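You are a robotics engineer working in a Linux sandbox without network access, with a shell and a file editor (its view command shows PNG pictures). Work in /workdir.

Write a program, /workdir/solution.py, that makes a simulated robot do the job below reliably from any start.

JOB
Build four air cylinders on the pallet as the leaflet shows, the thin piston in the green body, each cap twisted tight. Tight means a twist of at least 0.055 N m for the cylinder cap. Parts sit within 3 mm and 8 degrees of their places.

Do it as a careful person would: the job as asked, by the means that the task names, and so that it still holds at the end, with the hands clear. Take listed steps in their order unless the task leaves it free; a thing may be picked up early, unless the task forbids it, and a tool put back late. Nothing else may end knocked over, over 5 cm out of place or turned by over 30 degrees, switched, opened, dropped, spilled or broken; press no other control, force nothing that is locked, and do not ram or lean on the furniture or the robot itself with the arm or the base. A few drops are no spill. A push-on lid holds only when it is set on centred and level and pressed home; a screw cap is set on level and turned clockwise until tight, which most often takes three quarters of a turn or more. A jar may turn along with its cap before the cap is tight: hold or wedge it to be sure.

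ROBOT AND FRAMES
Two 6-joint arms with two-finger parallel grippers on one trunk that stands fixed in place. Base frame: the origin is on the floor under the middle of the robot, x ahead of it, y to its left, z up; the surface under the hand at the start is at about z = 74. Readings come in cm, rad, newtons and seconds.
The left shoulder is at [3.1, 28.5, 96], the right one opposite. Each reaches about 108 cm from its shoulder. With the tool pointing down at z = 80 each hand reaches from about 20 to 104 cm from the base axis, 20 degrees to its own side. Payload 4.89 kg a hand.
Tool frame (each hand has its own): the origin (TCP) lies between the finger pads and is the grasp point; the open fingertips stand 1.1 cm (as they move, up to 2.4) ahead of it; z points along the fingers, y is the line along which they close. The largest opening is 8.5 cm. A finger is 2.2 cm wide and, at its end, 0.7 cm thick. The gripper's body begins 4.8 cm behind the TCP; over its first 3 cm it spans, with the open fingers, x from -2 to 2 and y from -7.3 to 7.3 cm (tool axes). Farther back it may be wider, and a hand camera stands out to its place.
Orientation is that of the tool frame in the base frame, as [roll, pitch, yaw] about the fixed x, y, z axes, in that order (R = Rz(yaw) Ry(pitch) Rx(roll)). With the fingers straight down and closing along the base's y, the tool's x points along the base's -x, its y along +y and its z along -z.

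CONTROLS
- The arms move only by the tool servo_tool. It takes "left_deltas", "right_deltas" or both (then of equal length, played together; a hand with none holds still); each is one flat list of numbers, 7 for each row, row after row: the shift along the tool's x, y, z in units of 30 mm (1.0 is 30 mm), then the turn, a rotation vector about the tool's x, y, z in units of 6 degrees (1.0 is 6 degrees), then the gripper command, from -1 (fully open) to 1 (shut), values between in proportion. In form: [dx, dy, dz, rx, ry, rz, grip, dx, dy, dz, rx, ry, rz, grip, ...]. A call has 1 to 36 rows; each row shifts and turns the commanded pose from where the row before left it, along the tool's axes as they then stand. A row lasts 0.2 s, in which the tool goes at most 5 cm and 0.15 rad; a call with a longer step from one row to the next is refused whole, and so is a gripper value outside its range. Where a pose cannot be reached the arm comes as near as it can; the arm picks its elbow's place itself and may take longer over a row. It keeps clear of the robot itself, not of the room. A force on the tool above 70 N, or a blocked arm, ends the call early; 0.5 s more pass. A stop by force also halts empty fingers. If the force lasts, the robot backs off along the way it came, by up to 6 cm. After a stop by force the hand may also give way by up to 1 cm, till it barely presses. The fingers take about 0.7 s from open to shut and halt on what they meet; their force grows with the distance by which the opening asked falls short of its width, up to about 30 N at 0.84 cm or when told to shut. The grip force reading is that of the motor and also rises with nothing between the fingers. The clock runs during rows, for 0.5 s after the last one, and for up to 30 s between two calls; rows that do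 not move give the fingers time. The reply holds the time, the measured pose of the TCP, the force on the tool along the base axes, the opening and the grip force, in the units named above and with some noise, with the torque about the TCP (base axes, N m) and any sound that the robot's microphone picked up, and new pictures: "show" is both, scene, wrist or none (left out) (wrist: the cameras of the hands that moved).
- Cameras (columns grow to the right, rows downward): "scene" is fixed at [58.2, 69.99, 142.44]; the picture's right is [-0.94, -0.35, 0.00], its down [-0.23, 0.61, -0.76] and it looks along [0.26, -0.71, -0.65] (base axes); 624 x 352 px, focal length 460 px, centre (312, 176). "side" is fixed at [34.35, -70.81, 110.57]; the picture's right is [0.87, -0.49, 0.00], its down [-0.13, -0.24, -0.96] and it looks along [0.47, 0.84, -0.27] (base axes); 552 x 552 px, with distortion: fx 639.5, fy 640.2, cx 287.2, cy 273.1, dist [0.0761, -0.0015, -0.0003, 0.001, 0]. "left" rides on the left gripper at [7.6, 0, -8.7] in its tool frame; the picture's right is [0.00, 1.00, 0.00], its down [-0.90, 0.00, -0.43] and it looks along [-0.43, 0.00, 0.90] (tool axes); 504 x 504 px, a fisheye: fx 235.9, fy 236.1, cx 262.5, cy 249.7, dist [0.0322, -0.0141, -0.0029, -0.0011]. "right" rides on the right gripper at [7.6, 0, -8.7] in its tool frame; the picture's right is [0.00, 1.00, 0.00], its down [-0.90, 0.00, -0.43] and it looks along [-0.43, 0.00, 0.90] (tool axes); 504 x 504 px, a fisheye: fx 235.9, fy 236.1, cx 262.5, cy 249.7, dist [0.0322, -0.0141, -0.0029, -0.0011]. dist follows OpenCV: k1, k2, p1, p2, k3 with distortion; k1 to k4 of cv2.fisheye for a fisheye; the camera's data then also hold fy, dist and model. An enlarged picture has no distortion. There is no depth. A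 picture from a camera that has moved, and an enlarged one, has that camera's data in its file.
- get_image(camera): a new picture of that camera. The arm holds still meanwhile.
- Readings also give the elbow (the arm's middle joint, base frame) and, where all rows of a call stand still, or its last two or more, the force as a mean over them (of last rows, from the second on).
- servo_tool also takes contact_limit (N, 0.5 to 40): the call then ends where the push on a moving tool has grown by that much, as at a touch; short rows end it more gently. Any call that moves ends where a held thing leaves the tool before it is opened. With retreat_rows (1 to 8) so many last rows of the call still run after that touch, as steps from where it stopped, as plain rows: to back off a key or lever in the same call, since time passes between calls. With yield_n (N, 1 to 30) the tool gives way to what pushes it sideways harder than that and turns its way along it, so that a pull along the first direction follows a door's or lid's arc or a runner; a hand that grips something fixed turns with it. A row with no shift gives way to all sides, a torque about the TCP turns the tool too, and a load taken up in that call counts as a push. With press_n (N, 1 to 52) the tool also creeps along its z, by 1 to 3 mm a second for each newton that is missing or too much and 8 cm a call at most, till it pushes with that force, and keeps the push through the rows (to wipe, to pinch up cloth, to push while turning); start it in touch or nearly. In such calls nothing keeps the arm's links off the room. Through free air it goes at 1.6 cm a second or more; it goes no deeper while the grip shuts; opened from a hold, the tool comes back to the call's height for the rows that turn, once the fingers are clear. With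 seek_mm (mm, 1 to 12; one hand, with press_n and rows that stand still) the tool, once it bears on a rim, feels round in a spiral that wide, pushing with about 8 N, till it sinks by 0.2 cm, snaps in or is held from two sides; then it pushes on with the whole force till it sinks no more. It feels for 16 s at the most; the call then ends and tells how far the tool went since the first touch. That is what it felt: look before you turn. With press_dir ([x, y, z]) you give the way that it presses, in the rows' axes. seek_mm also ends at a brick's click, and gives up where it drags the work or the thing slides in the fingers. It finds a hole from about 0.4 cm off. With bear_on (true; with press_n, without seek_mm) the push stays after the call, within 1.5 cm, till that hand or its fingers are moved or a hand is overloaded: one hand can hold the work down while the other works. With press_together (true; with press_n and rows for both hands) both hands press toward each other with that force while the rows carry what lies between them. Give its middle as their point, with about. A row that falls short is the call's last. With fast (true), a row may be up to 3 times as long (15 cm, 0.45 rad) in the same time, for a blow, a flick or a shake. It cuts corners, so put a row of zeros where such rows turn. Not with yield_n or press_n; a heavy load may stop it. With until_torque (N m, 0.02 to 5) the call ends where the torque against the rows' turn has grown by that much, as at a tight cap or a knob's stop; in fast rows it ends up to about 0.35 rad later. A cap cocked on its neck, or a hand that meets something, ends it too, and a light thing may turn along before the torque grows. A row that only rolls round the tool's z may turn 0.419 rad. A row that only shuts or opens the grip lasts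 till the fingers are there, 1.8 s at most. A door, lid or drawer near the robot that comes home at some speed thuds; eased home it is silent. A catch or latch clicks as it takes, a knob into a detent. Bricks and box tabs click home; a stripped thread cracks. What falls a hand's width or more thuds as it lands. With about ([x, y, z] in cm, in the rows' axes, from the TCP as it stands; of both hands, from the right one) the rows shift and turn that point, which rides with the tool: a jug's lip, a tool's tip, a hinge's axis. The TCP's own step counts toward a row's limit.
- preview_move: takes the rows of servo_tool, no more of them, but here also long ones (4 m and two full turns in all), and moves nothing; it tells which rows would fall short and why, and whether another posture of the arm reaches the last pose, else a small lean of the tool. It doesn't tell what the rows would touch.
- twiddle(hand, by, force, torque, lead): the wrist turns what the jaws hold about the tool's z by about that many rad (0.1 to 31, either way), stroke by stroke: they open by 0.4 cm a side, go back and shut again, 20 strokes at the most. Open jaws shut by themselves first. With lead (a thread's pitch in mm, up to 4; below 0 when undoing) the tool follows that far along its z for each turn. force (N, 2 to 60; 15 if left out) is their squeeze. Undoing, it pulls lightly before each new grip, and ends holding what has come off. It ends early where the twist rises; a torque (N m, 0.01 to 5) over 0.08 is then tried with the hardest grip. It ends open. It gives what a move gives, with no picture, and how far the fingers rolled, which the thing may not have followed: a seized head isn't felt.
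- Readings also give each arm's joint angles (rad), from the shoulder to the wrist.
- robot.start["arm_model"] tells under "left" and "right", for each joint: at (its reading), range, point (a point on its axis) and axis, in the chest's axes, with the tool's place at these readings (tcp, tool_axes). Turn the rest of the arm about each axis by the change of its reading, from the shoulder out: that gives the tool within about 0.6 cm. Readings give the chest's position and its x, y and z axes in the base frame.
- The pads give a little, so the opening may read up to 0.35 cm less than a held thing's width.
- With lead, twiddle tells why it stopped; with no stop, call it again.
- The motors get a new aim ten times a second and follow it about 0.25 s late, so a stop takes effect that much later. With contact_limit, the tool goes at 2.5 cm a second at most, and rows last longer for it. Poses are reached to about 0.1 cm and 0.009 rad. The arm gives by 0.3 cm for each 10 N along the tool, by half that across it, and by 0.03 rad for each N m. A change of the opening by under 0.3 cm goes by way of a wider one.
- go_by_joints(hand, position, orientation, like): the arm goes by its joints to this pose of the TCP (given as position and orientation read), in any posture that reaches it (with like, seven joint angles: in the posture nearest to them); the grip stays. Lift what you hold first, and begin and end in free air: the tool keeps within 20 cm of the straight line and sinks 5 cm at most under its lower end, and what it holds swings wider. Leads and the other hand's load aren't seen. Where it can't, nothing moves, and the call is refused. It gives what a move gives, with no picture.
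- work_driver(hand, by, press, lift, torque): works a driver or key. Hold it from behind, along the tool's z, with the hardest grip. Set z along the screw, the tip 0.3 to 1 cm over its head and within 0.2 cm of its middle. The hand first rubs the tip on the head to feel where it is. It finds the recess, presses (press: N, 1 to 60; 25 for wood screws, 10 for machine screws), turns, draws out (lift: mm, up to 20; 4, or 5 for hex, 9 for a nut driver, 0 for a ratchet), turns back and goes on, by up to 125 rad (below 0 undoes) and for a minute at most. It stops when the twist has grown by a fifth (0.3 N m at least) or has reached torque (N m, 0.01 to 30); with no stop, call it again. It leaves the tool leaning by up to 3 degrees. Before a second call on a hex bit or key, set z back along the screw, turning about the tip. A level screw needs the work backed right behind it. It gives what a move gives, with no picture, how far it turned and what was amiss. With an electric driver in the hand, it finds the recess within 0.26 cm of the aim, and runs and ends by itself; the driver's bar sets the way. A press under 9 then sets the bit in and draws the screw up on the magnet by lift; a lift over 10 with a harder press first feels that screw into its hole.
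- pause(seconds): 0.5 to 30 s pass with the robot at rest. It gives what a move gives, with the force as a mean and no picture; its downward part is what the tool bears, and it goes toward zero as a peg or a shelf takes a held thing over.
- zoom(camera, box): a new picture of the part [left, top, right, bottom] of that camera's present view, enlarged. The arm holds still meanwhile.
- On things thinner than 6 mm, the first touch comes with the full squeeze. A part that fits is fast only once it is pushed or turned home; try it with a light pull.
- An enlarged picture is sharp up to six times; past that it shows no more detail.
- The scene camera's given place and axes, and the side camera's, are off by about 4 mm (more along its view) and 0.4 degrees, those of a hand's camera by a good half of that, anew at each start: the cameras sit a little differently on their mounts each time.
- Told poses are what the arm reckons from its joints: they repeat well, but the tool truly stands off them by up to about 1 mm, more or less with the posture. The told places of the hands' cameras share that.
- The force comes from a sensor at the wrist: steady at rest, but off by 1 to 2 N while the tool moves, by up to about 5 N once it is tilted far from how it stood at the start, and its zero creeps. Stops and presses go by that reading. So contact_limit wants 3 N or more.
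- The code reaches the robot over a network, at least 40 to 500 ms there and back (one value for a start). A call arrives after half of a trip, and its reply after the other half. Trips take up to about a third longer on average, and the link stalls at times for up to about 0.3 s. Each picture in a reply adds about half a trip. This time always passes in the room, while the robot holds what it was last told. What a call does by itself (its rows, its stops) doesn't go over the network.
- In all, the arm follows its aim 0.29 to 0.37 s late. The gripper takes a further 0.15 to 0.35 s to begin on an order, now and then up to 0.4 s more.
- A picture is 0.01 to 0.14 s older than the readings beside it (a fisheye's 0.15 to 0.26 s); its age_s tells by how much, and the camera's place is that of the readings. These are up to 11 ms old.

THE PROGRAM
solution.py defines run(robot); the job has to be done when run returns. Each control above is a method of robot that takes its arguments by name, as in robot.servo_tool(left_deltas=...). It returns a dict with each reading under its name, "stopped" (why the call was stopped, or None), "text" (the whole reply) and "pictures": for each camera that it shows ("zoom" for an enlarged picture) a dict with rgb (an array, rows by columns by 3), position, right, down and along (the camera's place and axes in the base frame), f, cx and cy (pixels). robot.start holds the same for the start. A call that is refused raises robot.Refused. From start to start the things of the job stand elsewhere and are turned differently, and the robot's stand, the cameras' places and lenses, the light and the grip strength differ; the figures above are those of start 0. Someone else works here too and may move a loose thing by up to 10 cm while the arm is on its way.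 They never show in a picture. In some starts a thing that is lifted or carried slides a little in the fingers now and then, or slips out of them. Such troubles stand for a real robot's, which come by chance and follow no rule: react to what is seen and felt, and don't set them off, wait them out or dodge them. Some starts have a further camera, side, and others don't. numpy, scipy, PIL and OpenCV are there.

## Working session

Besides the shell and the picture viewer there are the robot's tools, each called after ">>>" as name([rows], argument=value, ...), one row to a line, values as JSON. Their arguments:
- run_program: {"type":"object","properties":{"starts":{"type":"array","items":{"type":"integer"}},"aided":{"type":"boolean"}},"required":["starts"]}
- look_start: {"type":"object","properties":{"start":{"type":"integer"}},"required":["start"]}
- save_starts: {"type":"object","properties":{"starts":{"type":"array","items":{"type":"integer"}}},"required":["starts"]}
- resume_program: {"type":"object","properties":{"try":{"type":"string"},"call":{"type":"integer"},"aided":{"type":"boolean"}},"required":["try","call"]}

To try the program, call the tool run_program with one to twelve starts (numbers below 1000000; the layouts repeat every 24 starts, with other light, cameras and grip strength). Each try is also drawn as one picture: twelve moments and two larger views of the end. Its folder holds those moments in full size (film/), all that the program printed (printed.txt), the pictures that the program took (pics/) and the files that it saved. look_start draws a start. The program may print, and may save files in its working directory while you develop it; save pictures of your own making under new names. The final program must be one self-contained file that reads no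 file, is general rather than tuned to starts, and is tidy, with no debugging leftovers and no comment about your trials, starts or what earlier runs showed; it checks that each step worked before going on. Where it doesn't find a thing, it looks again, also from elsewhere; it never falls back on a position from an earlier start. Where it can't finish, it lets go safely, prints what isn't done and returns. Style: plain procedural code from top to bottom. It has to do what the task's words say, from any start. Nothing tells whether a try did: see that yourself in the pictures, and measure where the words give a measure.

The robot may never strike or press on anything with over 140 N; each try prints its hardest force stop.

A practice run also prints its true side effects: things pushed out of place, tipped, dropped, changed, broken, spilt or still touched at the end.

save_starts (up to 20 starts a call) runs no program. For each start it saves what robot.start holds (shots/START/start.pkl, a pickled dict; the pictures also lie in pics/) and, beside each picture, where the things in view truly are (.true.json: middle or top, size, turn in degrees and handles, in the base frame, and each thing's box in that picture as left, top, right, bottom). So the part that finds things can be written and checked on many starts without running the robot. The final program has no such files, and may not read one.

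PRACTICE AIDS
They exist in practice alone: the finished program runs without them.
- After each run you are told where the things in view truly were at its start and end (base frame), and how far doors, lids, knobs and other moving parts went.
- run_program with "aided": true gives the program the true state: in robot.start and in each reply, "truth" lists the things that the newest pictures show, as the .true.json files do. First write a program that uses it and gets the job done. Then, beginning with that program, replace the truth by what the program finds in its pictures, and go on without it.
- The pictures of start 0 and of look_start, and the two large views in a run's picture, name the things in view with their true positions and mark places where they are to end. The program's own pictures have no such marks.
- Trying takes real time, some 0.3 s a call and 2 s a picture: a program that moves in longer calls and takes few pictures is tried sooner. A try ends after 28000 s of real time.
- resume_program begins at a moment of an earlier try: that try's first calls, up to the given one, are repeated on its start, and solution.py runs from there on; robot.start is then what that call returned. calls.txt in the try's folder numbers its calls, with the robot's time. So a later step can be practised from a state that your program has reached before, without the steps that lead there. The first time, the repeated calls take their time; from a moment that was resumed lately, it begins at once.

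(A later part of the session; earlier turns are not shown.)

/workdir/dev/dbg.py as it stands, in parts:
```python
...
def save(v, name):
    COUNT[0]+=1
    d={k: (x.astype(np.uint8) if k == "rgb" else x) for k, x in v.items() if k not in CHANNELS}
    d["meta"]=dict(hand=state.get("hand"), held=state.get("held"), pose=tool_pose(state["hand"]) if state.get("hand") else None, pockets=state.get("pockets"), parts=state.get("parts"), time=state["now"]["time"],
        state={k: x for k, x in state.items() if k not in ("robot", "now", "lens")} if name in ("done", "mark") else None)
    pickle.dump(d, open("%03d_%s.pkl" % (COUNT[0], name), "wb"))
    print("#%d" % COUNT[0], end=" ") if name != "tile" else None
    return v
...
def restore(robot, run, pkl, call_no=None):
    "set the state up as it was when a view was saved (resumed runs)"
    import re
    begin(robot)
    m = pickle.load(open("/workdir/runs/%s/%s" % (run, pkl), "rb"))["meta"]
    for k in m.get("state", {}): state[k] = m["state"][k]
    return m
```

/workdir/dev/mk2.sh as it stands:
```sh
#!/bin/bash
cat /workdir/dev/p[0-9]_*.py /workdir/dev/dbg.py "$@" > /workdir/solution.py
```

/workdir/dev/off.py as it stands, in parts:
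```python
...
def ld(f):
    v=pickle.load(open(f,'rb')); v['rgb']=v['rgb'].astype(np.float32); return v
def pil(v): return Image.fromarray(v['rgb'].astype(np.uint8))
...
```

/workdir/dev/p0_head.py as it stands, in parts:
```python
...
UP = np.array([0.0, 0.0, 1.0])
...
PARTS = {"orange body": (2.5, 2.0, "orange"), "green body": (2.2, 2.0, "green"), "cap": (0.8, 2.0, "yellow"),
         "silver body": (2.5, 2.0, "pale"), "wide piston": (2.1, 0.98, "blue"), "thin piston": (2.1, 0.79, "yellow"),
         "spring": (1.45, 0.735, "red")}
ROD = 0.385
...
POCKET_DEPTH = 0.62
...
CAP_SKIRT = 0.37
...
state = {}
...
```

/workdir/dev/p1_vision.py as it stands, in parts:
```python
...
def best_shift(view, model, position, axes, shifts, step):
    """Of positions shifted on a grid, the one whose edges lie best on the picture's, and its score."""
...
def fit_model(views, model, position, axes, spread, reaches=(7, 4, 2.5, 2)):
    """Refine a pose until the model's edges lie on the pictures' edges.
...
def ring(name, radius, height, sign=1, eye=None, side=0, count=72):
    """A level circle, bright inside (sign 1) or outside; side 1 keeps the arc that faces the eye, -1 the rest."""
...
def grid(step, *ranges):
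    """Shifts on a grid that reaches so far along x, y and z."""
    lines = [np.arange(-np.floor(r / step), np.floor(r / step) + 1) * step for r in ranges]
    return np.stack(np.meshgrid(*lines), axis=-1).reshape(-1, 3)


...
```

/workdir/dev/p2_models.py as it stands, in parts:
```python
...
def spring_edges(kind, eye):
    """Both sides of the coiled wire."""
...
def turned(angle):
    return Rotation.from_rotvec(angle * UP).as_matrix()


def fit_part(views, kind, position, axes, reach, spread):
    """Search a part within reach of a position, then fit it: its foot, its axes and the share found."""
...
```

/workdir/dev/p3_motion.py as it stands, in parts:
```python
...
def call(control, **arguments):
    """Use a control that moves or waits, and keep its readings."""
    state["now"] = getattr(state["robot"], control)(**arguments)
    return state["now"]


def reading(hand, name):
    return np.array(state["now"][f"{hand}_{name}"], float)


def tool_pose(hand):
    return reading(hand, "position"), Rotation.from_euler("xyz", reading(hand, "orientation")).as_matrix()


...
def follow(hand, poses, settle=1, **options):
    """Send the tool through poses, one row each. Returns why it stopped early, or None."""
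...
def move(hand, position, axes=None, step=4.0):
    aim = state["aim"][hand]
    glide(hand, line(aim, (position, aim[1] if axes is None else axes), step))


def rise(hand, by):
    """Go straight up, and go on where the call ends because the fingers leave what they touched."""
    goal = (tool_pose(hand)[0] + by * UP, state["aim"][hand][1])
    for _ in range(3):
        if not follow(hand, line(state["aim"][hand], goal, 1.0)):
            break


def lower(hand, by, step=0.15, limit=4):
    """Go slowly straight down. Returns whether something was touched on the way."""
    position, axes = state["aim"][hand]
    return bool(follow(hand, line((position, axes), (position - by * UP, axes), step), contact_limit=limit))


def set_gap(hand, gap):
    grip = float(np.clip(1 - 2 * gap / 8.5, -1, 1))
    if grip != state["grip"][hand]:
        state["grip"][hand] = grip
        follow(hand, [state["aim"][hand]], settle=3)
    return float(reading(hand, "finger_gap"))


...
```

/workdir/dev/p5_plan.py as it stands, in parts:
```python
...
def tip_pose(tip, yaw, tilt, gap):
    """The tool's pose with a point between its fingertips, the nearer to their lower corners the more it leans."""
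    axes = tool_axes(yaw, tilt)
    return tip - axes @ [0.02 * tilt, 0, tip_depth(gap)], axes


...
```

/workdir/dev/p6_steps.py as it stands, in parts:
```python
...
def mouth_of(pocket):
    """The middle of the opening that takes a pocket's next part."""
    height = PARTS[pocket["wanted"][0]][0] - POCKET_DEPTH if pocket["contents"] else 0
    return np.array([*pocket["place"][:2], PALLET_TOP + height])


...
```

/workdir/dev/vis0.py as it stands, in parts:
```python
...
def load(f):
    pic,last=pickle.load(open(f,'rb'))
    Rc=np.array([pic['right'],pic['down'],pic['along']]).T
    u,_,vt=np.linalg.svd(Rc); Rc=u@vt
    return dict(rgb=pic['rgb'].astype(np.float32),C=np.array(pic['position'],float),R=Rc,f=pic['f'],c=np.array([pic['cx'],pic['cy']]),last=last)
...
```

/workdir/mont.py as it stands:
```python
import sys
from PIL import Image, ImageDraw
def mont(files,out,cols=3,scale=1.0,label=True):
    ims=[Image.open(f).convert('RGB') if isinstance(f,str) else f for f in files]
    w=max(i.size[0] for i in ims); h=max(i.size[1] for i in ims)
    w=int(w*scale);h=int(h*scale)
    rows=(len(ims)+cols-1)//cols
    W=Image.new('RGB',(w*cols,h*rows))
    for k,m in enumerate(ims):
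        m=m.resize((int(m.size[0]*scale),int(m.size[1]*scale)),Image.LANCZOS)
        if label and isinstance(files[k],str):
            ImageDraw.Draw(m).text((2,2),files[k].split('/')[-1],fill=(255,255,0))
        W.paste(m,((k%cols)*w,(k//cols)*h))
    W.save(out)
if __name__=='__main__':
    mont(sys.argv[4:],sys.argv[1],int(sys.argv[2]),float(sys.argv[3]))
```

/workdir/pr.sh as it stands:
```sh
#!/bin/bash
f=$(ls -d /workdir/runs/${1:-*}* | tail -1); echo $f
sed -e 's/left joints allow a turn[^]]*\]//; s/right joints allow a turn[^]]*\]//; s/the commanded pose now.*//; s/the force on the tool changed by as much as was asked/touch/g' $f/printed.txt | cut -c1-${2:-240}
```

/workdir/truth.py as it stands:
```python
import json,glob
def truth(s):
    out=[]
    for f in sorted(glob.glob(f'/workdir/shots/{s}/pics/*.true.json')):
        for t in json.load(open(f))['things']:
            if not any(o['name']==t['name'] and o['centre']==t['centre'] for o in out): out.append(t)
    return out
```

```bash
cd /workdir; ls runs/021_start26 | grep -E "^0(7[0-9]|6[6-9])"; grep -n "" runs/021_start26/calls.txt | sed -n 1,3p | cut -c1-200; python3 - <<'E'
import pickle
for n in ('073_done','068_done','053_done','048_done','028_done'):
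    m=pickle.load(open(f'/workdir/runs/021_start26/{n}.pkl','rb'))['meta']; print(n,m['time'])
E
awk 'NR>395 && NR<440' runs/021_start26/calls.txt | cut -c1-150; wc -l runs/021_start26/calls.txt
```

```text
066_ins.pkl
067_ins.pkl
068_done.pkl
069_pick.pkl
070_pick.pkl
071_ins.pkl
072_ins.pkl
073_done.pkl
074_cap.pkl
075_cap.pkl
076_cap.pkl
077_trouble_scene.png
078_trouble_left.png
079_cap.pkl
1:1 0.2 s get_image
2:2 0.6 s get_image
3:3 3.0 s servo_tool
073_done 549.4
068_done 510.9
053_done 406.6
048_done 368.2
028_done 228.0
396 792.0 s servo_tool
397 792.2 s zoom
398 793.8 s servo_tool
399 796.2 s servo_tool
400 798.8 s servo_tool
401 805.3 s servo_tool
402 807.0 s servo_tool
403 808.7 s servo_tool
404 812.1 s servo_tool
405 812.4 s zoom
406 814.0 s servo_tool
407 816.4 s servo_tool
408 819.0 s servo_tool
409 825.5 s servo_tool
410 827.2 s servo_tool
411 829.0 s servo_tool
412 832.5 s servo_tool
413 832.7 s zoom
414 834.4 s servo_tool
415 836.7 s servo_tool
416 839.4 s servo_tool
417 845.9 s servo_tool
418 847.8 s servo_tool
419 849.6 s servo_tool
420 849.9 s get_image
421 850.2 s get_image
422 852.6 s servo_tool
423 853.9 s servo_tool
424 856.3 s servo_tool
425 859.8 s servo_tool
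426 860.0 s zoom
427 861.6 s servo_tool
428 864.0 s servo_tool
429 866.7 s servo_tool
430 873.2 s servo_tool
431 874.8 s servo_tool
432 876.6 s servo_tool
433 880.1 s servo_tool
434 880.4 s zoom
435 882.0 s servo_tool
436 884.1 s servo_tool
437 886.8 s servo_tool
438 893.3 s servo_tool
439 895.2 s servo_tool
540 runs/021_start26/calls.txt
```

```bash
cd /workdir; awk '$2>545 && $2<572' runs/021_start26/calls.txt; grep -n "def brief" -A14 dev/e*.py dev/x.py dev/lib0.py | head -40; cat dev/x.py | head -30
```

```text
290 547.5 s servo_tool
291 549.4 s servo_tool
292 549.6 s zoom
293 552.0 s servo_tool
294 555.0 s servo_tool
295 555.2 s zoom
296 557.0 s servo_tool
297 559.2 s servo_tool
298 561.9 s servo_tool
299 568.4 s servo_tool
300 570.0 s servo_tool
301 571.9 s servo_tool
dev/e8.py:5:def brief(h,tag,B):
dev/e8.py-6-    r=state['now']; print(tag,'z %.2f'%r[h+'_position'][2],'yaw %.0f'%np.degrees(r[h+'_orientation'][2]),'F',r[h+'_ft_force'],'Tz',r[h+'_ft_torque'][2],'gap',r[h+'_finger_gap'],rel(h,B),extra(r)[:100])
dev/e8.py-7-def run(robot):
dev/e8.py-8-    begin(robot); h='left'; state['grip'][h]=.29; B=np.array([84.2,8.04,77.41]); brief(h,'start',B); print(robot.start['text'])
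dev/e8.py-9-    for n,k in ((5,5),(10,2),(14,2),(18,2),(22,2),(26,2),(30,2)):
dev/e8.py-10-        for i in range(k):
dev/e8.py-11-            follow(h,line(state['aim'][h],(state['aim'][h][0],turned(-.17)@state['aim'][h][1]),turn=.04),settle=0,press_n=n); brief(h,'press %d'%n,B)
dev/e8.py-12-    save(look(h,B+UP*2.5,3.2),'cap_on')
dev/e8.py-13-    move(h,state['aim'][h][0]+UP*3,step=.3); brief(h,'lift',B)
dev/e8.py-14-    save(look(h,B+UP*4.5,4.2),'lifted')
--
dev/x.py:61:def brief(h,tag,B):
dev/x.py-62-    r=state['now']; print(tag,'z %.2f'%r[h+'_position'][2],'yaw %.0f'%np.degrees(r[h+'_orientation'][2]),'F',r[h+'_ft_force'],'Tz',r[h+'_ft_torque'][2],'gap',r[h+'_finger_gap'],rel(h,B),extra(r).split("]")[-1][:130])
dev/x.py-63-def spin(h,a,n,turn=.04,**k):
dev/x.py-64-    if n: k['press_n']=n
dev/x.py-65-    return follow(h,line(state['aim'][h],(state['aim'][h][0],turned(a)@state['aim'][h][1]),turn=turn),settle=0,**k)
dev/x.py-66-def tz(h,s=1.0):
dev/x.py-67-    call('pause',seconds=s); return reading(h,'ft_torque')[2]
dev/x.py-68-def gauge(h,B,top,seq):
dev/x.py-69-    "lift by the cap, hold the body with the other hand, measure twist"
dev/x.py-70-    o='right'
dev/x.py-71-    g=tool_pose(h)[0]+UP*1.5
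dev/x.py-72-    while move(h,g,step=.5): print('again')
dev/x.py-73-    R=tool_axes(0,0); move(h,[B[0],B[1],top+4.5],R); set_gap(h,5.2)
dev/x.py-74-    T=[t for t in state['robot'].get_image(camera=h)['truth'] if 'cap' in t['name'] and t['centre'][2]>77][0]; c=np.array(T['centre'])
dev/x.py-75-    move(h,[c[0],c[1],top-.3+tip_depth(4)],step=.8); set_gap(h,3); move(h,[c[0],c[1],90],step=1); move(h,[72,0,97]); move(h,[72,0,97],tool_axes(-90,0)); brief(h,'carried',np.array([72,0]))
I3=np.eye(3)
GRIP={"body":1.4,"piston":.6,"spring":.5,"cap":.35}
def seefit(h,kind,foot,reach,tag,spread=(1,1,.02,1e-4,1e-4),axes=I3):
    H,r,_=PARTS[kind]
    v=save(look(h,foot+axes[:,2]*H*.7,max(r,1)+reach+.7),tag)
    p,R,q=fit_part([v],kind,foot,axes,reach,spread)
    print(' fit',tag,p,'tilt',np.degrees(R[:2,2]).round(1),'q %.2f'%q)
    return p,R,q
def tcp_for(tip,R,gap): return tip-R[:,2]*tip_depth(gap)
def xpick(h,kind,name,P,R,tag,squeeze=1.0,depth=None):
    H,r,_=PARTS[kind]; w=2*(ROD if 'piston' in kind else r); P=np.array(P,float)
    set_gap(h,2*r+1.2)
    for k in range(4):
        move(h,[P[0],P[1],83],R)
        c=np.array(tfind(name,P,h)["centre"][:2])
        if np.linalg.norm(c-P)<.5: break
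        P=c; print('moved',c)
    foot,_,q=seefit(h,kind,np.r_[P,74],.4,tag+'_pre')
    g=tcp_for(foot+UP*(H-(depth or GRIP[kind.split()[-1]])),R,w)
    move(h,g+UP*2.5); move(h,g,step=1); st(h,'at grasp'); print('  err',tool_pose(h)[0]-g)
    p0,R0=tool_pose(h)
    set_gap(h,w-squeeze); st(h,'closed')
    move(h,g+UP*3,step=1.5); move(h,[g[0],g[1],87])
    p1,R1=tool_pose(h); exp=p1+R1@R0.T@(foot-p0)
    f,A,q=seefit(h,kind,exp,.2,tag+'_held',(.1,.1,.1,.03,.03)); print('  held - expected',f-exp); st(h,'lifted')
    return R1.T@(f-p1),R1.T@A
def xlook_pocket(h,P,R,tag):
    move(h,P+UP*11-R[:,0]*-0+[-5,0,0],R)
    v=save(look(h,P,3.2),tag)
    p,sc=best_shift(v,pocket_model,P,I3,grid(.04,.7,.7,0),.04); p,_,q=fit_model([v],pocket_model,p,I3,[1,1,.01,1e-5,1e-5,1e-5]); print(' pocket',p,q)
```

```bash
cd /workdir/dev; sed -n 55,60p x.py; cat > e15.py <<'E'
def rel(h,B):
    T=state['robot'].get_image(camera=h).get('truth',[])
    out=''
    for n in ('body','cap','pallet'):
        c=[t for t in T if n in t['name'] and (n=='pallet' or np.linalg.norm(np.array(t['centre'][:2])-B[:2])<1.5)]
        if c: out+=' %s %s %s'%(n,c[0]['centre'],c[0].get('turn'))
    return out
def br(h,tag,B=None):
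    r=state['now']; print(tag,'p',tool_pose(h)[0],'yaw %.1f'%np.degrees(r[h+'_orientation'][2]),'F',r[h+'_ft_force'],'T',r[h+'_ft_torque'],'gap',r[h+'_finger_gap'],rel(h,B) if B is not None else '',str(r['stopped'])[:50])
def run(robot):
    restore(robot,'021_start26','073_done.pkl'); h='left'
    pocket=[p for p in state['pockets'] if len(p['contents'])==4][0]
    top,gap=mouth_of(pocket)+.47*UP,2.3
    set_gap(h,gap); position,axes=tip_pose(top,60,0,gap); move(h,position+.7*UP,axes); call('pause',seconds=.5); br(h,'free',top)
    lower(h,1.3); br(h,'touch')
    def push(n,poses=None,settle=3,**k):
        return follow(h,poses or [state['aim'][h]],settle=settle,press_n=n,**k)
    def turn(deg,n,step=2.5,settle=0,**k):
        aim,ax=state['aim'][h]
        return push(n,[(aim,turned(-a)@ax) for a in np.radians(np.arange(step,deg+.1,step))],settle,**k)
    for n in (20,35,45,45,45):
        push(n,settle=4); br(h,'press %d'%n)
        aim,ax=state['aim'][h]; F=reading(h,'ft_force')
        state['aim'][h]=(aim,ax)
        push(n,[(aim+F*[1,1,0]*.015,ax)],settle=2); br(h,'  eased')
    br(h,'pressed',top)
    for i in range(6):
        turn(10,45); br(h,'turn 10',top if i%2 else None)
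    call('pause',seconds=1); br(h,'pause')
    for u in (.05,.07,.09,.11):
        turn(15,45,until_torque=u); br(h,'until %.2f'%u); call('pause',seconds=1); br(h,'  pause')
    for i in range(3):
        turn(10,45,yield_n=2); br(h,'yield turn 10',top)
    rise(h,3); call('pause',seconds=.5); br(h,'free',top)
E
./mk2.sh e15.py
```

```text
def down(h,g,off,by,lim=3):
    print(move(h,g-UP*by,step=.15,contact_limit=lim)); st(h,'contact'); p,R=tool_pose(h); print('  foot',p+R@off)
def rel(h,B):
    T=state['robot'].get_image(camera=h)['truth']; T=[t for t in T if np.linalg.norm(np.array(t['centre'][:2])-B[:2])<1]
    b=[t for t in T if 'body' in t['name']][0]; c=[t for t in T if 'cap' in t['name']]
    return 'body %s %.0f cap %s %.0f tilt %s rel %.0f'%(b['centre'],b['yaw'],c[0]['centre'],c[0]['yaw'],c[0]['tilt'],(c[0]['yaw']-b['yaw'])%120) if c else 'body %s %.0f'%(b['centre'],b['yaw'])
```

>>> resume_program(try="021_start26", call=291, aided=true)

```text
start 26: the program ran to its end; ended at 611 s after 45 calls; force stops 0; side effects: none; picture: runs/022_start26/film.png
truly, at the start (base frame, cm): assembly pallet middle [80.6, 13.6, 76.0], turned 3.0 degrees; wide-bore cylinder body middle [69.5, 33.7, 75.2], turned 104.0 degrees; wide piston middle [83.9, 32.2, 75.0], turned 144.0 degrees; coil spring middle [64.4, 4.6, 74.7], turned -112.0 degrees; narrow-bore cylinder body middle [78.3, 32.1, 75.1], turned -61.0 degrees; thin piston middle [71.0, 22.1, 75.0], turned -83.0 degrees; coil spring middle [70.0, 12.6, 74.7], turned -34.0 degrees; wide-bore cylinder body middle [65.3, 22.0, 75.2], turned -36.0 degrees; wide piston middle [78.3, 41.2, 75.0], turned 141.0 degrees; coil spring middle [69.8, 1.5, 74.7], turned -129.0 degrees;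 wide-bore cylinder body middle [63.3, 35.5, 75.2], turned -82.0 degrees; wide piston middle [67.4, 8.3, 75.0], turned 108.0 degrees; coil spring middle [62.3, 14.9, 74.7], turned 66.0 degrees; cylinder cap middle [67.9, -4.4, 74.4], turned -3.0 degrees; cylinder cap middle [85.1, -7.2, 74.4], turned 101.0 degrees; cylinder cap middle [75.6, -4.1, 74.4], turned -94.0 degrees
truly, at the end (base frame, cm): assembly pallet middle [80.7, 13.6, 76.0], turned 3.0 degrees; wide-bore cylinder body middle [77.7, 7.7, 78.7], turned 104.0 degrees; wide piston middle [84.3, 8.0, 78.8], turned 144.0 degrees; coil spring middle [84.3, 8.0, 78.9], turned -112.0 degrees; narrow-bore cylinder body middle [77.0, 19.2, 78.6], turned -62.0 degrees; thin piston middle [77.0, 19.1, 78.8], turned -74.0 degrees; coil spring middle [77.1, 19.2, 78.9], turned -34.0 degrees; wide-bore cylinder body middle [84.2, 8.1, 78.7], turned -40.0 degrees; wide piston middle [83.6, 19.6, 78.8], turned 4.0 degrees; coil spring middle [77.8, 7.8, 78.9], turned -124.0 degrees; wide-bore cylinder body middle [83.6, 19.6, 78.7], turned -171.0 degrees; wide piston middle [77.7, 7.8, 78.8], turned 107.0 degrees; coil spring middle [83.6, 19.6, 78.9], turned -20.0 degrees; cylinder cap middle [67.9, -4.4, 74.4], turned -3.0 degrees; cylinder cap middle [85.1, -7.2, 74.4], turned 101.0 degrees; cylinder cap middle [83.6, 19.6, 80.0], turned 142.0 degrees
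3] T [0.04, 0.19, 0.06] gap 2.39  body [83.7, 19.5, 78.6] None cap [83.7, 19.5, 79.9] None pallet [80.6, 13.6, 76.0] None None
turn 10 p [83.64 19.55 82.68] yaw -149.6 F [-2.8, 0.6, 46.9] T [0.12, 0.2, 0.08] gap 2.39  None
turn 10 p [83.65 19.55 82.68] yaw -159.7 F [-2.5, 1.2, 45.0] T [-0.03, 0.14, 0.11] gap 2.39  body [83.7, 19.5, 78.6] None cap [83.7, 19.5, 79.9] None pallet [80.6, 13.6, 76.0] None None
turn 10 p [83.68 19.55 82.68] yaw -169.6 F [-2.9, 2.2, 44.6] T [0.09, 0.19, 0.07] gap 2.35  None
turn 10 p [83.67 19.55 82.68] yaw -179.7 F [-2.9, 1.1, 44.5] T [-0.02, 0.15, 0.11] gap 2.39  body [83.7, 19.5, 78.6] None cap [83.7, 19.5, 79.9] None pallet [80.6, 13.6, 76.0] None None
pause p [83.68 19.55 82.68] yaw 179.8 F [-2.7, 1.1, 44.7] T [0.03, 0.1, -0.02] gap 2.35  None
until 0.05 p [83.69 19.58 82.76] yaw 179.6 F [-1.3, 0.2, 3.2] T [0.01, 0.04, -0.03] gap 2.29  stopped in row 2 (left hand): the torque grew by t
  pause p [83.7  19.59 82.76] yaw 179.5 F [-1.9, 0.0, 3.7] T [0.01, 0.04, -0.03] gap 2.29  None
until 0.07 p [83.71 19.59 82.77] yaw 177.4 F [0.4, 0.2, 0.2] T [0.05, 0.0, -0.04] gap 2.29  stopped in row 3 (left hand): the torque grew by t
  pause p [83.72 19.6  82.76] yaw 177.4 F [0.0, -0.1, 2.4] T [0.04, 0.06, -0.03] gap 2.29  None
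until 0.09 p [83.72 19.59 82.76] yaw 174.7 F [-0.3, 0.6, 4.2] T [0.0, 0.02, -0.04] gap 2.29  stopped in row 3 (left hand): the torque grew by t
  pause p [83.72 19.59 82.76] yaw 174.6 F [0.0, 0.1, 3.0] T [0.0, 0.08, -0.03] gap 2.29  None
until 0.11 p [83.72 19.58 82.76] yaw 171.6 F [-0.1, 0.9, 3.2] T [-0.02, 0.01, -0.03] gap 2.29  stopped in row 4 (left hand): the torque grew by t
  pause p [83.73 19.56 82.76] yaw 171.5 F [0.1, 0.1, 3.6] T [0.02, 0.09, -0.03] gap 2.29  None
yield turn 10 p [83.79 19.56 82.68] yaw 161.9 F [-6.0, 1.5, 40.6] T [-0.03, 0.33, 0.05] gap 2.35  body [83.8, 19.5, 78.6] None cap [83.8, 19.5, 79.9] None pallet [80.7, 13.6, 76.0] None None
yield turn 10 p [83.82 19.54 82.67] yaw 151.8 F [-3.1, 1.7, 44.5] T [-0.01, 0.19, 0.12] gap 2.39  body [83.8, 19.5, 78.6] None cap [83.8, 19.5, 79.9] None pallet [80.7, 13.6, 76.0] None None
yield turn 10 p [83.8  19.52 82.67] yaw 142.0 F [-0.6, 0.7, 45.2] T [-0.06, 0.15, 0.13] gap 2.39  body [83.7, 19.5, 78.6] None cap [83.7, 19.5, 79.9] None pallet [80.7, 13.6, 76.0] None None
free p [83.51 19.68 84.56] yaw 141.5 F [-0.1, 0.1, -0.2] T [0.0, -0.01, -0.04] gap 2.25  body [83.6, 19.6, 78.7] None cap [83.6, 19.6, 80.0] None pallet [80.7, 13.6, 76.0] None None
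```

```bash
cd /workdir; ./pr.sh 022 250 | head -16
```

```text
/workdir/runs/022_start26
free p [83.61 19.52 83.35] yaw -120.2 F [-0.3, 0.2, 0.2] T [-0.02, -0.03, -0.02] gap 2.25  body [83.6, 19.5, 78.7] None cap [83.6, 19.5, 80.0] None pallet [80.6, 13.6, 76.0] None None
touch p [83.63 19.53 82.79] yaw -120.2 F [-0.4, 0.6, 1.2] T [-0.09, -0.04, -0.01] gap 2.29  stopped in row 7 (left hand): the force on the too
press 20 p [83.65 19.51 82.73] yaw -120.3 F [-2.5, -0.2, 20.6] T [-0.06, 0.13, -0.03] gap 2.29  None
  eased p [83.66 19.52 82.73] yaw -120.3 F [-2.6, -0.1, 20.3] T [-0.04, 0.1, -0.02] gap 2.29  None
press 35 p [83.69 19.5  82.71] yaw -120.2 F [-5.4, 0.1, 34.8] T [0.0, 0.24, -0.01] gap 2.35  None
  eased p [83.67 19.5  82.71] yaw -120.2 F [-3.0, 0.3, 34.4] T [-0.01, 0.2, -0.02] gap 2.35  None
press 45 p [83.69 19.49 82.7 ] yaw -120.2 F [-4.6, 0.7, 45.1] T [-0.01, 0.34, -0.01] gap 2.39  None
  eased p [83.69 19.49 82.7 ] yaw -120.2 F [-4.5, 0.6, 44.7] T [0.01, 0.32, -0.01] gap 2.39  None
press 45 p [83.69 19.49 82.7 ] yaw -120.2 F [-4.3, 0.5, 44.9] T [0.01, 0.35, -0.01] gap 2.39  None
  eased p [83.67 19.49 82.7 ] yaw -120.2 F [-2.6, 0.8, 44.7] T [0.02, 0.26, -0.01] gap 2.35  None
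press 45 p [83.64 19.51 82.7 ] yaw -120.2 F [-2.3, 1.0, 44.6] T [0.0, 0.27, -0.03] gap 2.35  None
  eased p [83.63 19.51 82.69] yaw -120.2 F [-2.5, 0.9, 46.0] T [0.0, 0.3, -0.02] gap 2.35  None
pressed p [83.63 19.51 82.69] yaw -120.2 F [-2.5, 0.9, 46.0] T [0.0, 0.3, -0.02] gap 2.35  body [83.7, 19.5, 78.6] None cap [83.7, 19.5, 79.9] None pallet [80.6, 13.6, 76.0] None None
turn 10 p [83.62 19.52 82.69] yaw -129.8 F [-2.5, 0.9, 44.4] T [0.04, 0.21, 0.0] gap 2.35  None
turn 10 p [83.63 19.52 82.68] yaw -139.5 F [-2.5, 0.6, 46.3] T [0.04, 0.19, 0.06] gap 2.39  body [83.7, 19.5, 78.6] None cap [83.7, 19.5, 79.9] None pallet [80.6, 13.6, 76.0] None None
```

```bash
cd /workdir; cd dev; cat > t14.py <<'E'
from off import *
fs=sorted(glob.glob('/workdir/runs/021_start26/*_done.pkl'))
ims=[pil(ld(f)).resize((300,300)) for f in fs]
W=Image.new('RGB',(300*5,300*3))
for i,im in enumerate(ims[:15]): W.paste(im,(300*(i%5),300*(i//5)))
W.save('/tmp/m.png')
E
python3 t14.py; python3 - <<'E'
import pickle
s=pickle.load(open('/workdir/shots/0/start.pkl','rb'))
for j in s['arm_model']['left']['joints'] if 'joints' in s['arm_model']['left'] else []: print(j)
print(s['arm_model']['left'].keys() if hasattr(s['arm_model']['left'],'keys') else s['arm_model']['left'])
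E
```

```text
dict_keys(['at', 'range', 'point', 'axis', 'slides', 'tcp', 'tool_axes'])
```

View /tmp/m.png

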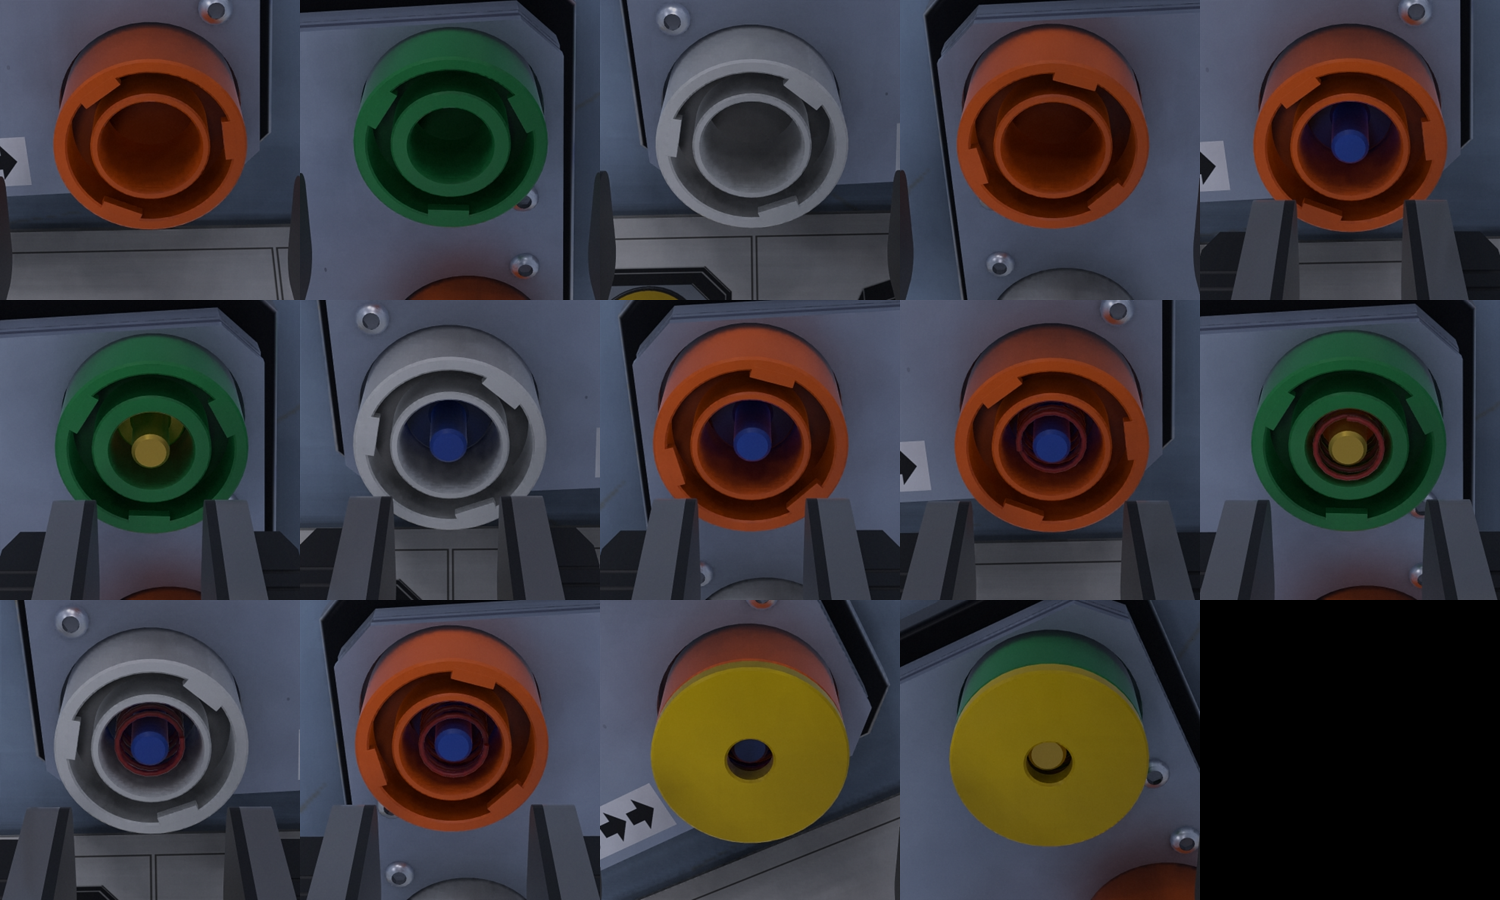

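```bash
cd /workdir/dev; cat > t15.py <<'E'
from off import *
def rod_model(colour): return lambda view,eye:[ring(colour,ROD-0.02,2.07,1,count=36)]
def top_coil(view,eye):
    return [(n,p[p[:,2]>1.05],a[p[:,2]>1.05],o[p[:,2]>1.05]) for n,p,a,o in spring_edges('spring',eye)]
def chk(v,pocket,kind):
    body=pocket['wanted'][0]; floor=pocket['place']-POCKET_DEPTH*UP
    if 'body' in kind or kind=='cap':
        foot=floor+(PARTS[body][0]-CAP_SKIRT)*UP*(kind=='cap')
        p,A,s=fit_part([v],kind,foot,np.eye(3),.3,(1,1,.5,.05,.05)); return p-foot,np.degrees(A[:2,2]).round(1),round(s,2)
    if 'piston' in kind:
        foot=floor+.27*UP; m=rod_model(PARTS[kind][2])
        p,sc=best_shift(v,m,foot,np.eye(3),grid(.04,.3,.3,0),.04); p,A,s=fit_model([v],m,p,np.eye(3),(1,1,.02,1e-4,1e-4,1e-4)); return p-foot,round(sc,2),round(s,2)
    foot=floor+.7*UP
    t=[(*best_shift(v,top_coil,foot,turned(a),grid(.04,.3,.3,0),.04),a) for a in np.arange(16)*np.pi/8]; p,sc,a=max(t,key=lambda t:t[1])
    p,A,s=fit_model([v],top_coil,p,turned(a),(1,1,.02,1e-4,1e-4,.5)); return p-foot,round(sc,2),round(s,2)
for D in sys.argv[1:]:
  prev=None
  for f in sorted(glob.glob(f'/workdir/runs/{D}/*_done.pkl')):
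    v=ld(f); P=v['meta']['pockets']; n=[len(p['contents']) for p in P]
    i=int(np.argmax(np.array(n)-(prev or [0]*4))); prev=n; p=P[i]; k=p['contents'][-1]
    print(f[-12:-9],k.ljust(12),*chk(v,p,k),'  NEXT',*(chk(v,p,p['wanted'][n[i]]) if n[i]<4 else ''))
E
python3 t15.py 021_start26 021_start35; python3 - <<'E'
import pickle
s=pickle.load(open('/workdir/shots/0/start.pkl','rb'))
for h in ('left','right'):
  for k,v in s['arm_model'][h].items(): print(k,v)
E
```

```text
013 orange body  [0.041 0.015 0.028] [-0.1  0. ] 0.73   NEXT [ 0.046  0.062 -0.   ] 0.08 0.0
018 green body   [-0.043 -0.012  0.071] [-0.1 -0.1] 0.77   NEXT [-0.006 -0.414 -0.   ] 0.11 0.06
023 silver body  [-0.007  0.032  0.012] [-0.  0.] 0.75   NEXT [-0.16 -0.04  0.  ] 0.02 0.0
028 orange body  [ 0.052  0.031 -0.004] [-0.2  0. ] 0.73   NEXT [ 0.253  0.339 -0.   ] 0.11 0.08
033 wide piston  [-0.026  0.009  0.   ] 0.74 0.36   NEXT [-0.094 -0.318 -0.   ] 0.16 0.2
038 thin piston  [-0.056  0.032  0.   ] 0.67 0.47   NEXT [-0.02  -0.116  0.   ] 0.29 0.29
043 wide piston  [ 0.008 -0.055  0.   ] 0.73 0.53   NEXT [ 0.143 -0.272 -0.   ] 0.08 0.08
048 wide piston  [-0.048  0.033 -0.   ] 0.74 0.44   NEXT [ 0.123 -0.259  0.   ] 0.15 0.17
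053 spring       [0.04  0.028 0.   ] 0.53 0.73   NEXT [-0.033  0.036 -0.288] [0.1 0. ] 0.81
058 spring       [ 0.047 -0.02   0.   ] 0.7 0.81   NEXT [-0.03  -0.012 -0.338] [-0.3 -0.2] 0.53
063 spring       [ 0.105 -0.004 -0.   ] 0.63 0.81   NEXT [ 0.021  0.032 -0.352] [ 0.1 -0.4] 0.33
068 spring       [ 0.171  0.052 -0.   ] 0.53 0.55   NEXT [-0.063  0.017 -0.225] [ 0.5 -0. ] 0.74
073 cap          [ 0.025 -0.011  0.034] [-0.  0.] 0.76   NEXT
091 cap          [ 0.063 -0.025  0.109] [ 0.1 -0. ] 0.79   NEXT
013 green body   [-0.031  0.031  0.054] [-0.1  0.1] 0.78   NEXT [ 0.028 -0.361 -0.   ] 0.11 0.08
018 orange body  [-0.012  0.035 -0.024] [ 0. -0.] 0.72   NEXT [ 0.195 -0.247 -0.   ] 0.13 0.03
023 orange body  [-0.003  0.005 -0.002] [ 0.  -0.1] 0.7   NEXT [ 0.213 -0.216 -0.   ] 0.12 0.0
028 silver body  [ 0.006  0.012 -0.015] [ 0.2 -0.1] 0.64   NEXT [-0.047 -0.285 -0.   ] 0.03 0.0
044 thin piston  [-0.046 -0.037  0.   ] 0.71 0.44   NEXT [-0.109 -0.122  0.   ] 0.27 0.26
049 wide piston  [0.069 0.067 0.   ] 0.78 0.47   NEXT [ 0.083  0.311 -0.   ] 0.23 0.32
054 wide piston  [0.003 0.082 0.   ] 0.77 0.42   NEXT [ 0.19  -0.221  0.   ] 0.19 0.23
059 wide piston  [ 0.024 -0.02   0.   ] 0.78 0.5   NEXT [0.306 0.201 0.   ] 0.1 0.09
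064 spring       [ 0.146 -0.006  0.001] 0.69 0.8   NEXT [ 0.029  0.005 -0.352] [-0.3  0. ] 0.47
069 spring       [ 0.049 -0.009 -0.   ] 0.6 0.76   NEXT [-0.093  0.031 -0.264] [ 0.1 -0.2] 0.78
074 spring       [0.159 0.095 0.   ] 0.61 0.72   NEXT [-0.056  0.025 -0.28 ] [ 0.4 -0.5] 0.65
079 spring       [ 0.093 -0.009  0.001] 0.69 0.77   NEXT [-0.295  0.033 -0.042] [ 0.2 -0.4] 0.21
084 cap          [ 0.017 -0.     0.118] [ 0.1 -0. ] 0.78   NEXT
at [0.20909, 0.06824, 0.0, 1.75283, 1.82108, 1.5708, 0.20926]
range [[-2.96706, 2.96706], [-1.65806, 1.95477], [0.0, 0.0], [0.03491, 2.86234], [-1.15192, 4.76475], [-2.96706, 2.96706], [-3.05433, 3.05433]]
point [[6.0, 42.0, 0.0], [3.14, 28.5, 0.0], [3.14, 28.5, 0.0], [8.69, 40.71, 42.4], [45.84, 32.83, 32.69], [43.2, 20.41, 32.69], [52.99, 18.33, 22.69]]
axis [[0.0, 0.0, -1.0], [0.2076, 0.9782, 0.0], [0.0, 0.0, 0.0], [0.2076, 0.9782, 0.0], [-0.2076, -0.9782, 0.0], [0.9782, -0.2076, 0.0], [0.0, 0.0, 1.0]]
slides [False, False, False, False, False, False, False]
tcp [52.99, 18.33, 8.49]
tool_axes [[-1.0, -0.0002, 0.0], [-0.0002, 1.0, 0.0], [0.0, 0.0, -1.0]]
at [0.08308, 0.25901, 0.0, 1.41092, 1.66853, 1.57184, 0.08011]
range [[-2.96706, 2.96706], [-1.65806, 1.95477], [0.0, 0.0], [0.03491, 2.86234], [-1.15192, 4.76475], [-2.96706, 2.96706], [-3.05433, 3.05433]]
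point [[6.0, -42.0, 0.0], [4.85, -28.25, 0.0], [4.85, -28.25, 0.0], [16.79, -40.4, 41.08], [55.66, -37.16, 37.2], [54.61, -24.5, 37.2], [64.56, -23.69, 27.18]]
axis [[0.0, 0.0, 1.0], [-0.083, 0.9965, 0.0], [0.0, 0.0, 0.0], [-0.083, 0.9965, 0.0], [0.083, -0.9965, 0.0], [-0.9965, -0.083, 0.0015], [-0.0014, -0.0012, -1.0]]
slides [False, False, False, False, False, False, False]
tcp [64.54, -23.7, 12.98]
tool_axes [[-1.0, -0.003, 0.0014], [-0.003, 1.0, -0.0012], [-0.0014, -0.0012, -1.0]]
```

```bash
cd /workdir; for r in 019_start26 021_start35; do ./pr.sh $r 170 | grep -E "^(#[0-9]+)?(pallet|Trouble|parts|glide)|  see .* 0\.[0-4]" | head -14; done; cd dev; cat > t16.py <<'E'
from off import *
for D in ('021_start26','021_start35','019_start26'):
  for f in sorted(glob.glob(f'/workdir/runs/{D}/*_pick.pkl'))[:8]:
    v=ld(f); m=v['meta']; p,R=m['pose']; part=min(m['parts'],key=lambda q:np.linalg.norm(q['foot'][:2]-p[:2]))
    ft,A,s=fit_part([v],part['kind'],part['foot'],np.eye(3),.4,(1,1,.5,1e-4,1e-4)); print(part['kind'][:6],'%.2f'%(ft[2]-74),end=' | ')
  print()
E
python3 t16.py
```

```text
pallet [80.626 13.597 78.04 ] 0.9965986394557823 [np.float32(0.28551733), np.float32(0.006487653)]
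parts oran(70,34) oran(63,35) gree(78,32) cap(76,-4) cap(68,-4) cap(85,-7) cap(69,-12) silv(65,22) wide(84,32) wide(78,41) wide(67,8) thin(71,22) spri(70,13) spri(64,5) s
Trouble: the silver body would not go in.
glide failed left stopped in row 13 (left hand): the held thing left the tool; the commanded pose is now the measured one [83.618 19.517 86.74 ] [82.24 19.25 87.51] [-0.0
Trouble: the left hand did not arrive (stopped in row 13 (left hand): the held thing left the tool; the commanded pose is now the measured one).
glide failed left stopped in row 4 (left hand): the held thing left the tool; the commanded pose is now the measured one [64.4   4.55 80.89] [64.41  4.44 80.9 ] [-0.    -
Trouble: the left hand did not arrive (stopped in row 4 (left hand): the held thing left the tool; the commanded pose is now the measured one).
pallet [80.62  13.629 78.04 ] 0.673469387755102 [np.float32(0.2836252), np.float32(0.02021983)]
parts cap(76,-4) cap(68,-4) cap(85,-7) cap(69,-12) spri(65,6) spri(72,18)
#92   see spring [64.307  6.382] 0.19
Trouble: the spring is not where it was.
pallet [80.654 13.618 78.04 ] 0.6564625850340136 [np.float32(0.28391927), np.float32(0.031029936)]
parts cap(76,-4) cap(68,-4) cap(85,-7) cap(69,-12) spri(65,6)
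#103   see spring [64.139  6.385] 0.16
pallet [90.681  4.285 78.04 ] 0.8673469387755102 [np.float32(0.25576794), np.float32(0.01306925)]
parts oran(77,29) oran(87,18) gree(95,30) cap(71,-11) cap(77,3) cap(87,-9) cap(87,-23) silv(74,19) wide(81,-2) wide(80,11) wide(94,19) thin(77,-6) spri(80,-14) spri(72,5)
#29   see thin piston [75.874 -5.35 ] 0.00
Trouble: the thin piston is not where it was.
pallet [90.427  4.296 78.04 ] 0.6564625850340136 [np.float32(0.2455032), np.float32(0.027765514)]
parts cap(71,-11) cap(77,3) cap(87,-9) cap(87,-23) wide(81,-2) wide(80,11) wide(94,19) thin(69,-7) spri(80,-14) spri(72,5) spri(90,-29) spri(78,-24)
Trouble: the cap did not come tight.
Trouble: the cap did not come tight.
Trouble: the cap did not come tight.
Trouble: the cap did not come tight.
Trouble: the cap did not come tight.
orange -0.03 | orange -0.04 | green  0.04 | green  0.03 | silver -0.04 | silver -0.03 | orange -0.04 | orange -0.05 | 
green  0.04 | green  0.05 | orange -0.03 | orange -0.06 | orange -0.05 | orange -0.03 | silver -0.01 | silver -0.04 | 
orange -0.06 | orange -0.04 | green  0.01 | green  0.02 | silver -0.01 | silver -0.02 | silver -0.02 | silver -0.05 | 
```

```bash
cd /workdir; ./pr.sh 017 200 | head -30; cat dev/e13.py; ./pr.sh 021_start35 200 | grep -A12 "ADD cap" | head -14
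```

```text
/workdir/runs/017_start2
touch z 82.32 yaw -117 F [-0.4, -0.3, 1.1] Tz 0.0 gap 4.02 body [84.2, 8.1, 78.7] -59 cap [84.2, 8.1, 80.0] 60 tilt 0 rel 119  | stopped in row 9 (left hand): touch; 
pressed z 82.29 yaw -117 F [-2.2, -0.6, 9.1] Tz 0.0 gap 4.02 body [84.2, 8.1, 78.7] -59 cap [84.2, 8.1, 80.0] 60 tilt 0 rel 119 
None
lifted z 83.32 yaw -117 F [0.4, -0.2, -0.6] Tz -0.01 gap 4.02 body [84.1, 8.1, 79.7] -59 cap [84.1, 8.1, 81.0] 60 tilt 0 rel 119 
touch z 82.33 yaw -147 F [-0.1, -0.4, 0.8] Tz 0.01 gap 4.02 body [84.2, 8.0, 78.7] -89 cap [84.2, 8.0, 80.0] 31 tilt 0 rel 0  | stopped in row 11 (left hand): touch; 
pressed z 82.31 yaw -147 F [-1.3, 0.7, 8.8] Tz 0.0 gap 4.02 body [84.3, 8.0, 78.7] -89 cap [84.3, 8.0, 80.0] 31 tilt 0 rel 0 
None
lifted z 83.34 yaw -147 F [-0.5, -0.2, -0.9] Tz -0.01 gap 4.02 body [84.3, 8.0, 79.7] -89 cap [84.3, 8.0, 81.0] 31 tilt 0 rel 0 
touch z 82.32 yaw -87 F [0.4, -0.1, 0.7] Tz 0.0 gap 4.02 body [84.2, 8.1, 78.7] -30 cap [84.2, 8.1, 80.0] 90 tilt 0 rel 0  | stopped in row 10 (left hand): touch; 
pressed z 82.30 yaw -87 F [-1.4, 0.3, 7.3] Tz 0.0 gap 4.02 body [84.3, 8.1, 78.7] -30 cap [84.3, 8.1, 80.0] 90 tilt 0 rel 0 
None
lifted z 83.37 yaw -87 F [0.0, 0.2, -1.0] Tz -0.02 gap 4.02 body [84.2, 8.1, 79.7] -30 cap [84.2, 8.1, 81.0] 90 tilt 0 rel 0 
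touch z 82.89 yaw -132 F [0.5, -0.5, 0.6] Tz -0.01 gap 4.02 body [84.1, 8.0, 79.3] -75 cap [84.2, 8.1, 80.6] 45 tilt 2 rel 0  | stopped in row 4 (left hand): touch; 
pressed z 82.77 yaw -132 F [2.3, 1.8, 8.1] Tz -0.02 gap 4.02 body [84.2, 8.0, 79.1] -75 cap [84.3, 8.2, 80.4] 45 tilt 7 rel 0 
None
lifted z 83.77 yaw -132 F [0.0, -0.2, -0.1] Tz -0.02 gap 4.02 body [84.0, 7.9, 80.2] -76 cap [84.1, 8.0, 81.5] 45 tilt 7 rel 1 
touch z 82.79 yaw -162 F [0.2, -0.4, 0.3] Tz -0.02 gap 4.02 body [84.1, 8.0, 79.2] -107 cap [84.2, 8.0, 80.5] 15 tilt 8 rel 2  | stopped in row 5 (left hand): touch; 
pressed z 82.57 yaw -162 F [1.6, 1.4, 8.9] Tz -0.01 gap 4.02 body [84.2, 8.0, 79.0] -107 cap [84.4, 8.0, 80.3] 15 tilt 10 rel 2 
None
lifted z 83.61 yaw -162 F [-0.2, -0.1, -1.0] Tz -0.02 gap 4.02 body [84.0, 8.0, 80.0] -107 cap [84.2, 8.0, 81.3] 15 tilt 9 rel 2 
def run(robot):
    begin(robot)
    for h,s in (('left',1),('right',-1)):
        move(h,[60,20*s,102],tool_axes(0,0)); print(h,calibrate(h),state['mount'][h][0]); set_gap(h,8.5)
        move(h,[50,38*s,106])
    R=tool_axes(0,5)
    for h,y in (('left',35),('left',8),('right',-19)):
        if h=='right': move('left',[50,38,106],tool_axes(0,0))
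        print(move(h,np.array([76,y,114])-R@CAMERA_PLACE,R),end=' ')
        for x in (70,94): save(look(h,np.array([x,y,TABLE]),15),'tile_%d_%d'%(x,y))
#79 ADD cap [77.3  3.5] -> [87.6 10.2] room 1.5 left tilt 0.0 yaws 0 0 via None t 542.5
#80   see cap [77.483  3.5  ] 0.83
#81   see cap [77.471  3.524] 0.78
  gap 4.0 24.4 err [ 0.039 -0.044  0.007]
#82   held [-0.014 -0.001  0.006] [-0.  -0.2] 0.78 gap 4.0  mouth [0.013 0.002 0.005] 0.89
#83   held [ 0.011  0.003 -0.015] [-0.1 -0.2] 0.74 gap 4.0  mouth [ 0.003 -0.004  0.   ] 0.72
  miss [-0.038  0.029  0.083]  miss [ 0.062  0.005 -0.007]  miss [ 0.002 -0.035 -0.007]  miss [-0.008  0.009  0.003]
  sunk [-0.018 -0.001 -0.277] [ 0.2 -0.6  1. ]
  pressed [87.69 10.18 82.01] [ 0.1 -0.2  5.3] 0.010  turned [87.69 10.18 81.99] [-0.2 -0.4  5.7] 0.010 None
#84 tighten 1.5 30 left 0
#85   cap [ 0.007 -0.009  0.096] [0.1 0. ] 0.78
  touch [-0.035 -0.037  0.069]
  pressed [87.63 10.11 82.44] [-8.9  1.2 42.9] 0.023  turned [87.63 10.14 82.43] [-1.9  0.7 43.3] 0.019 None
```

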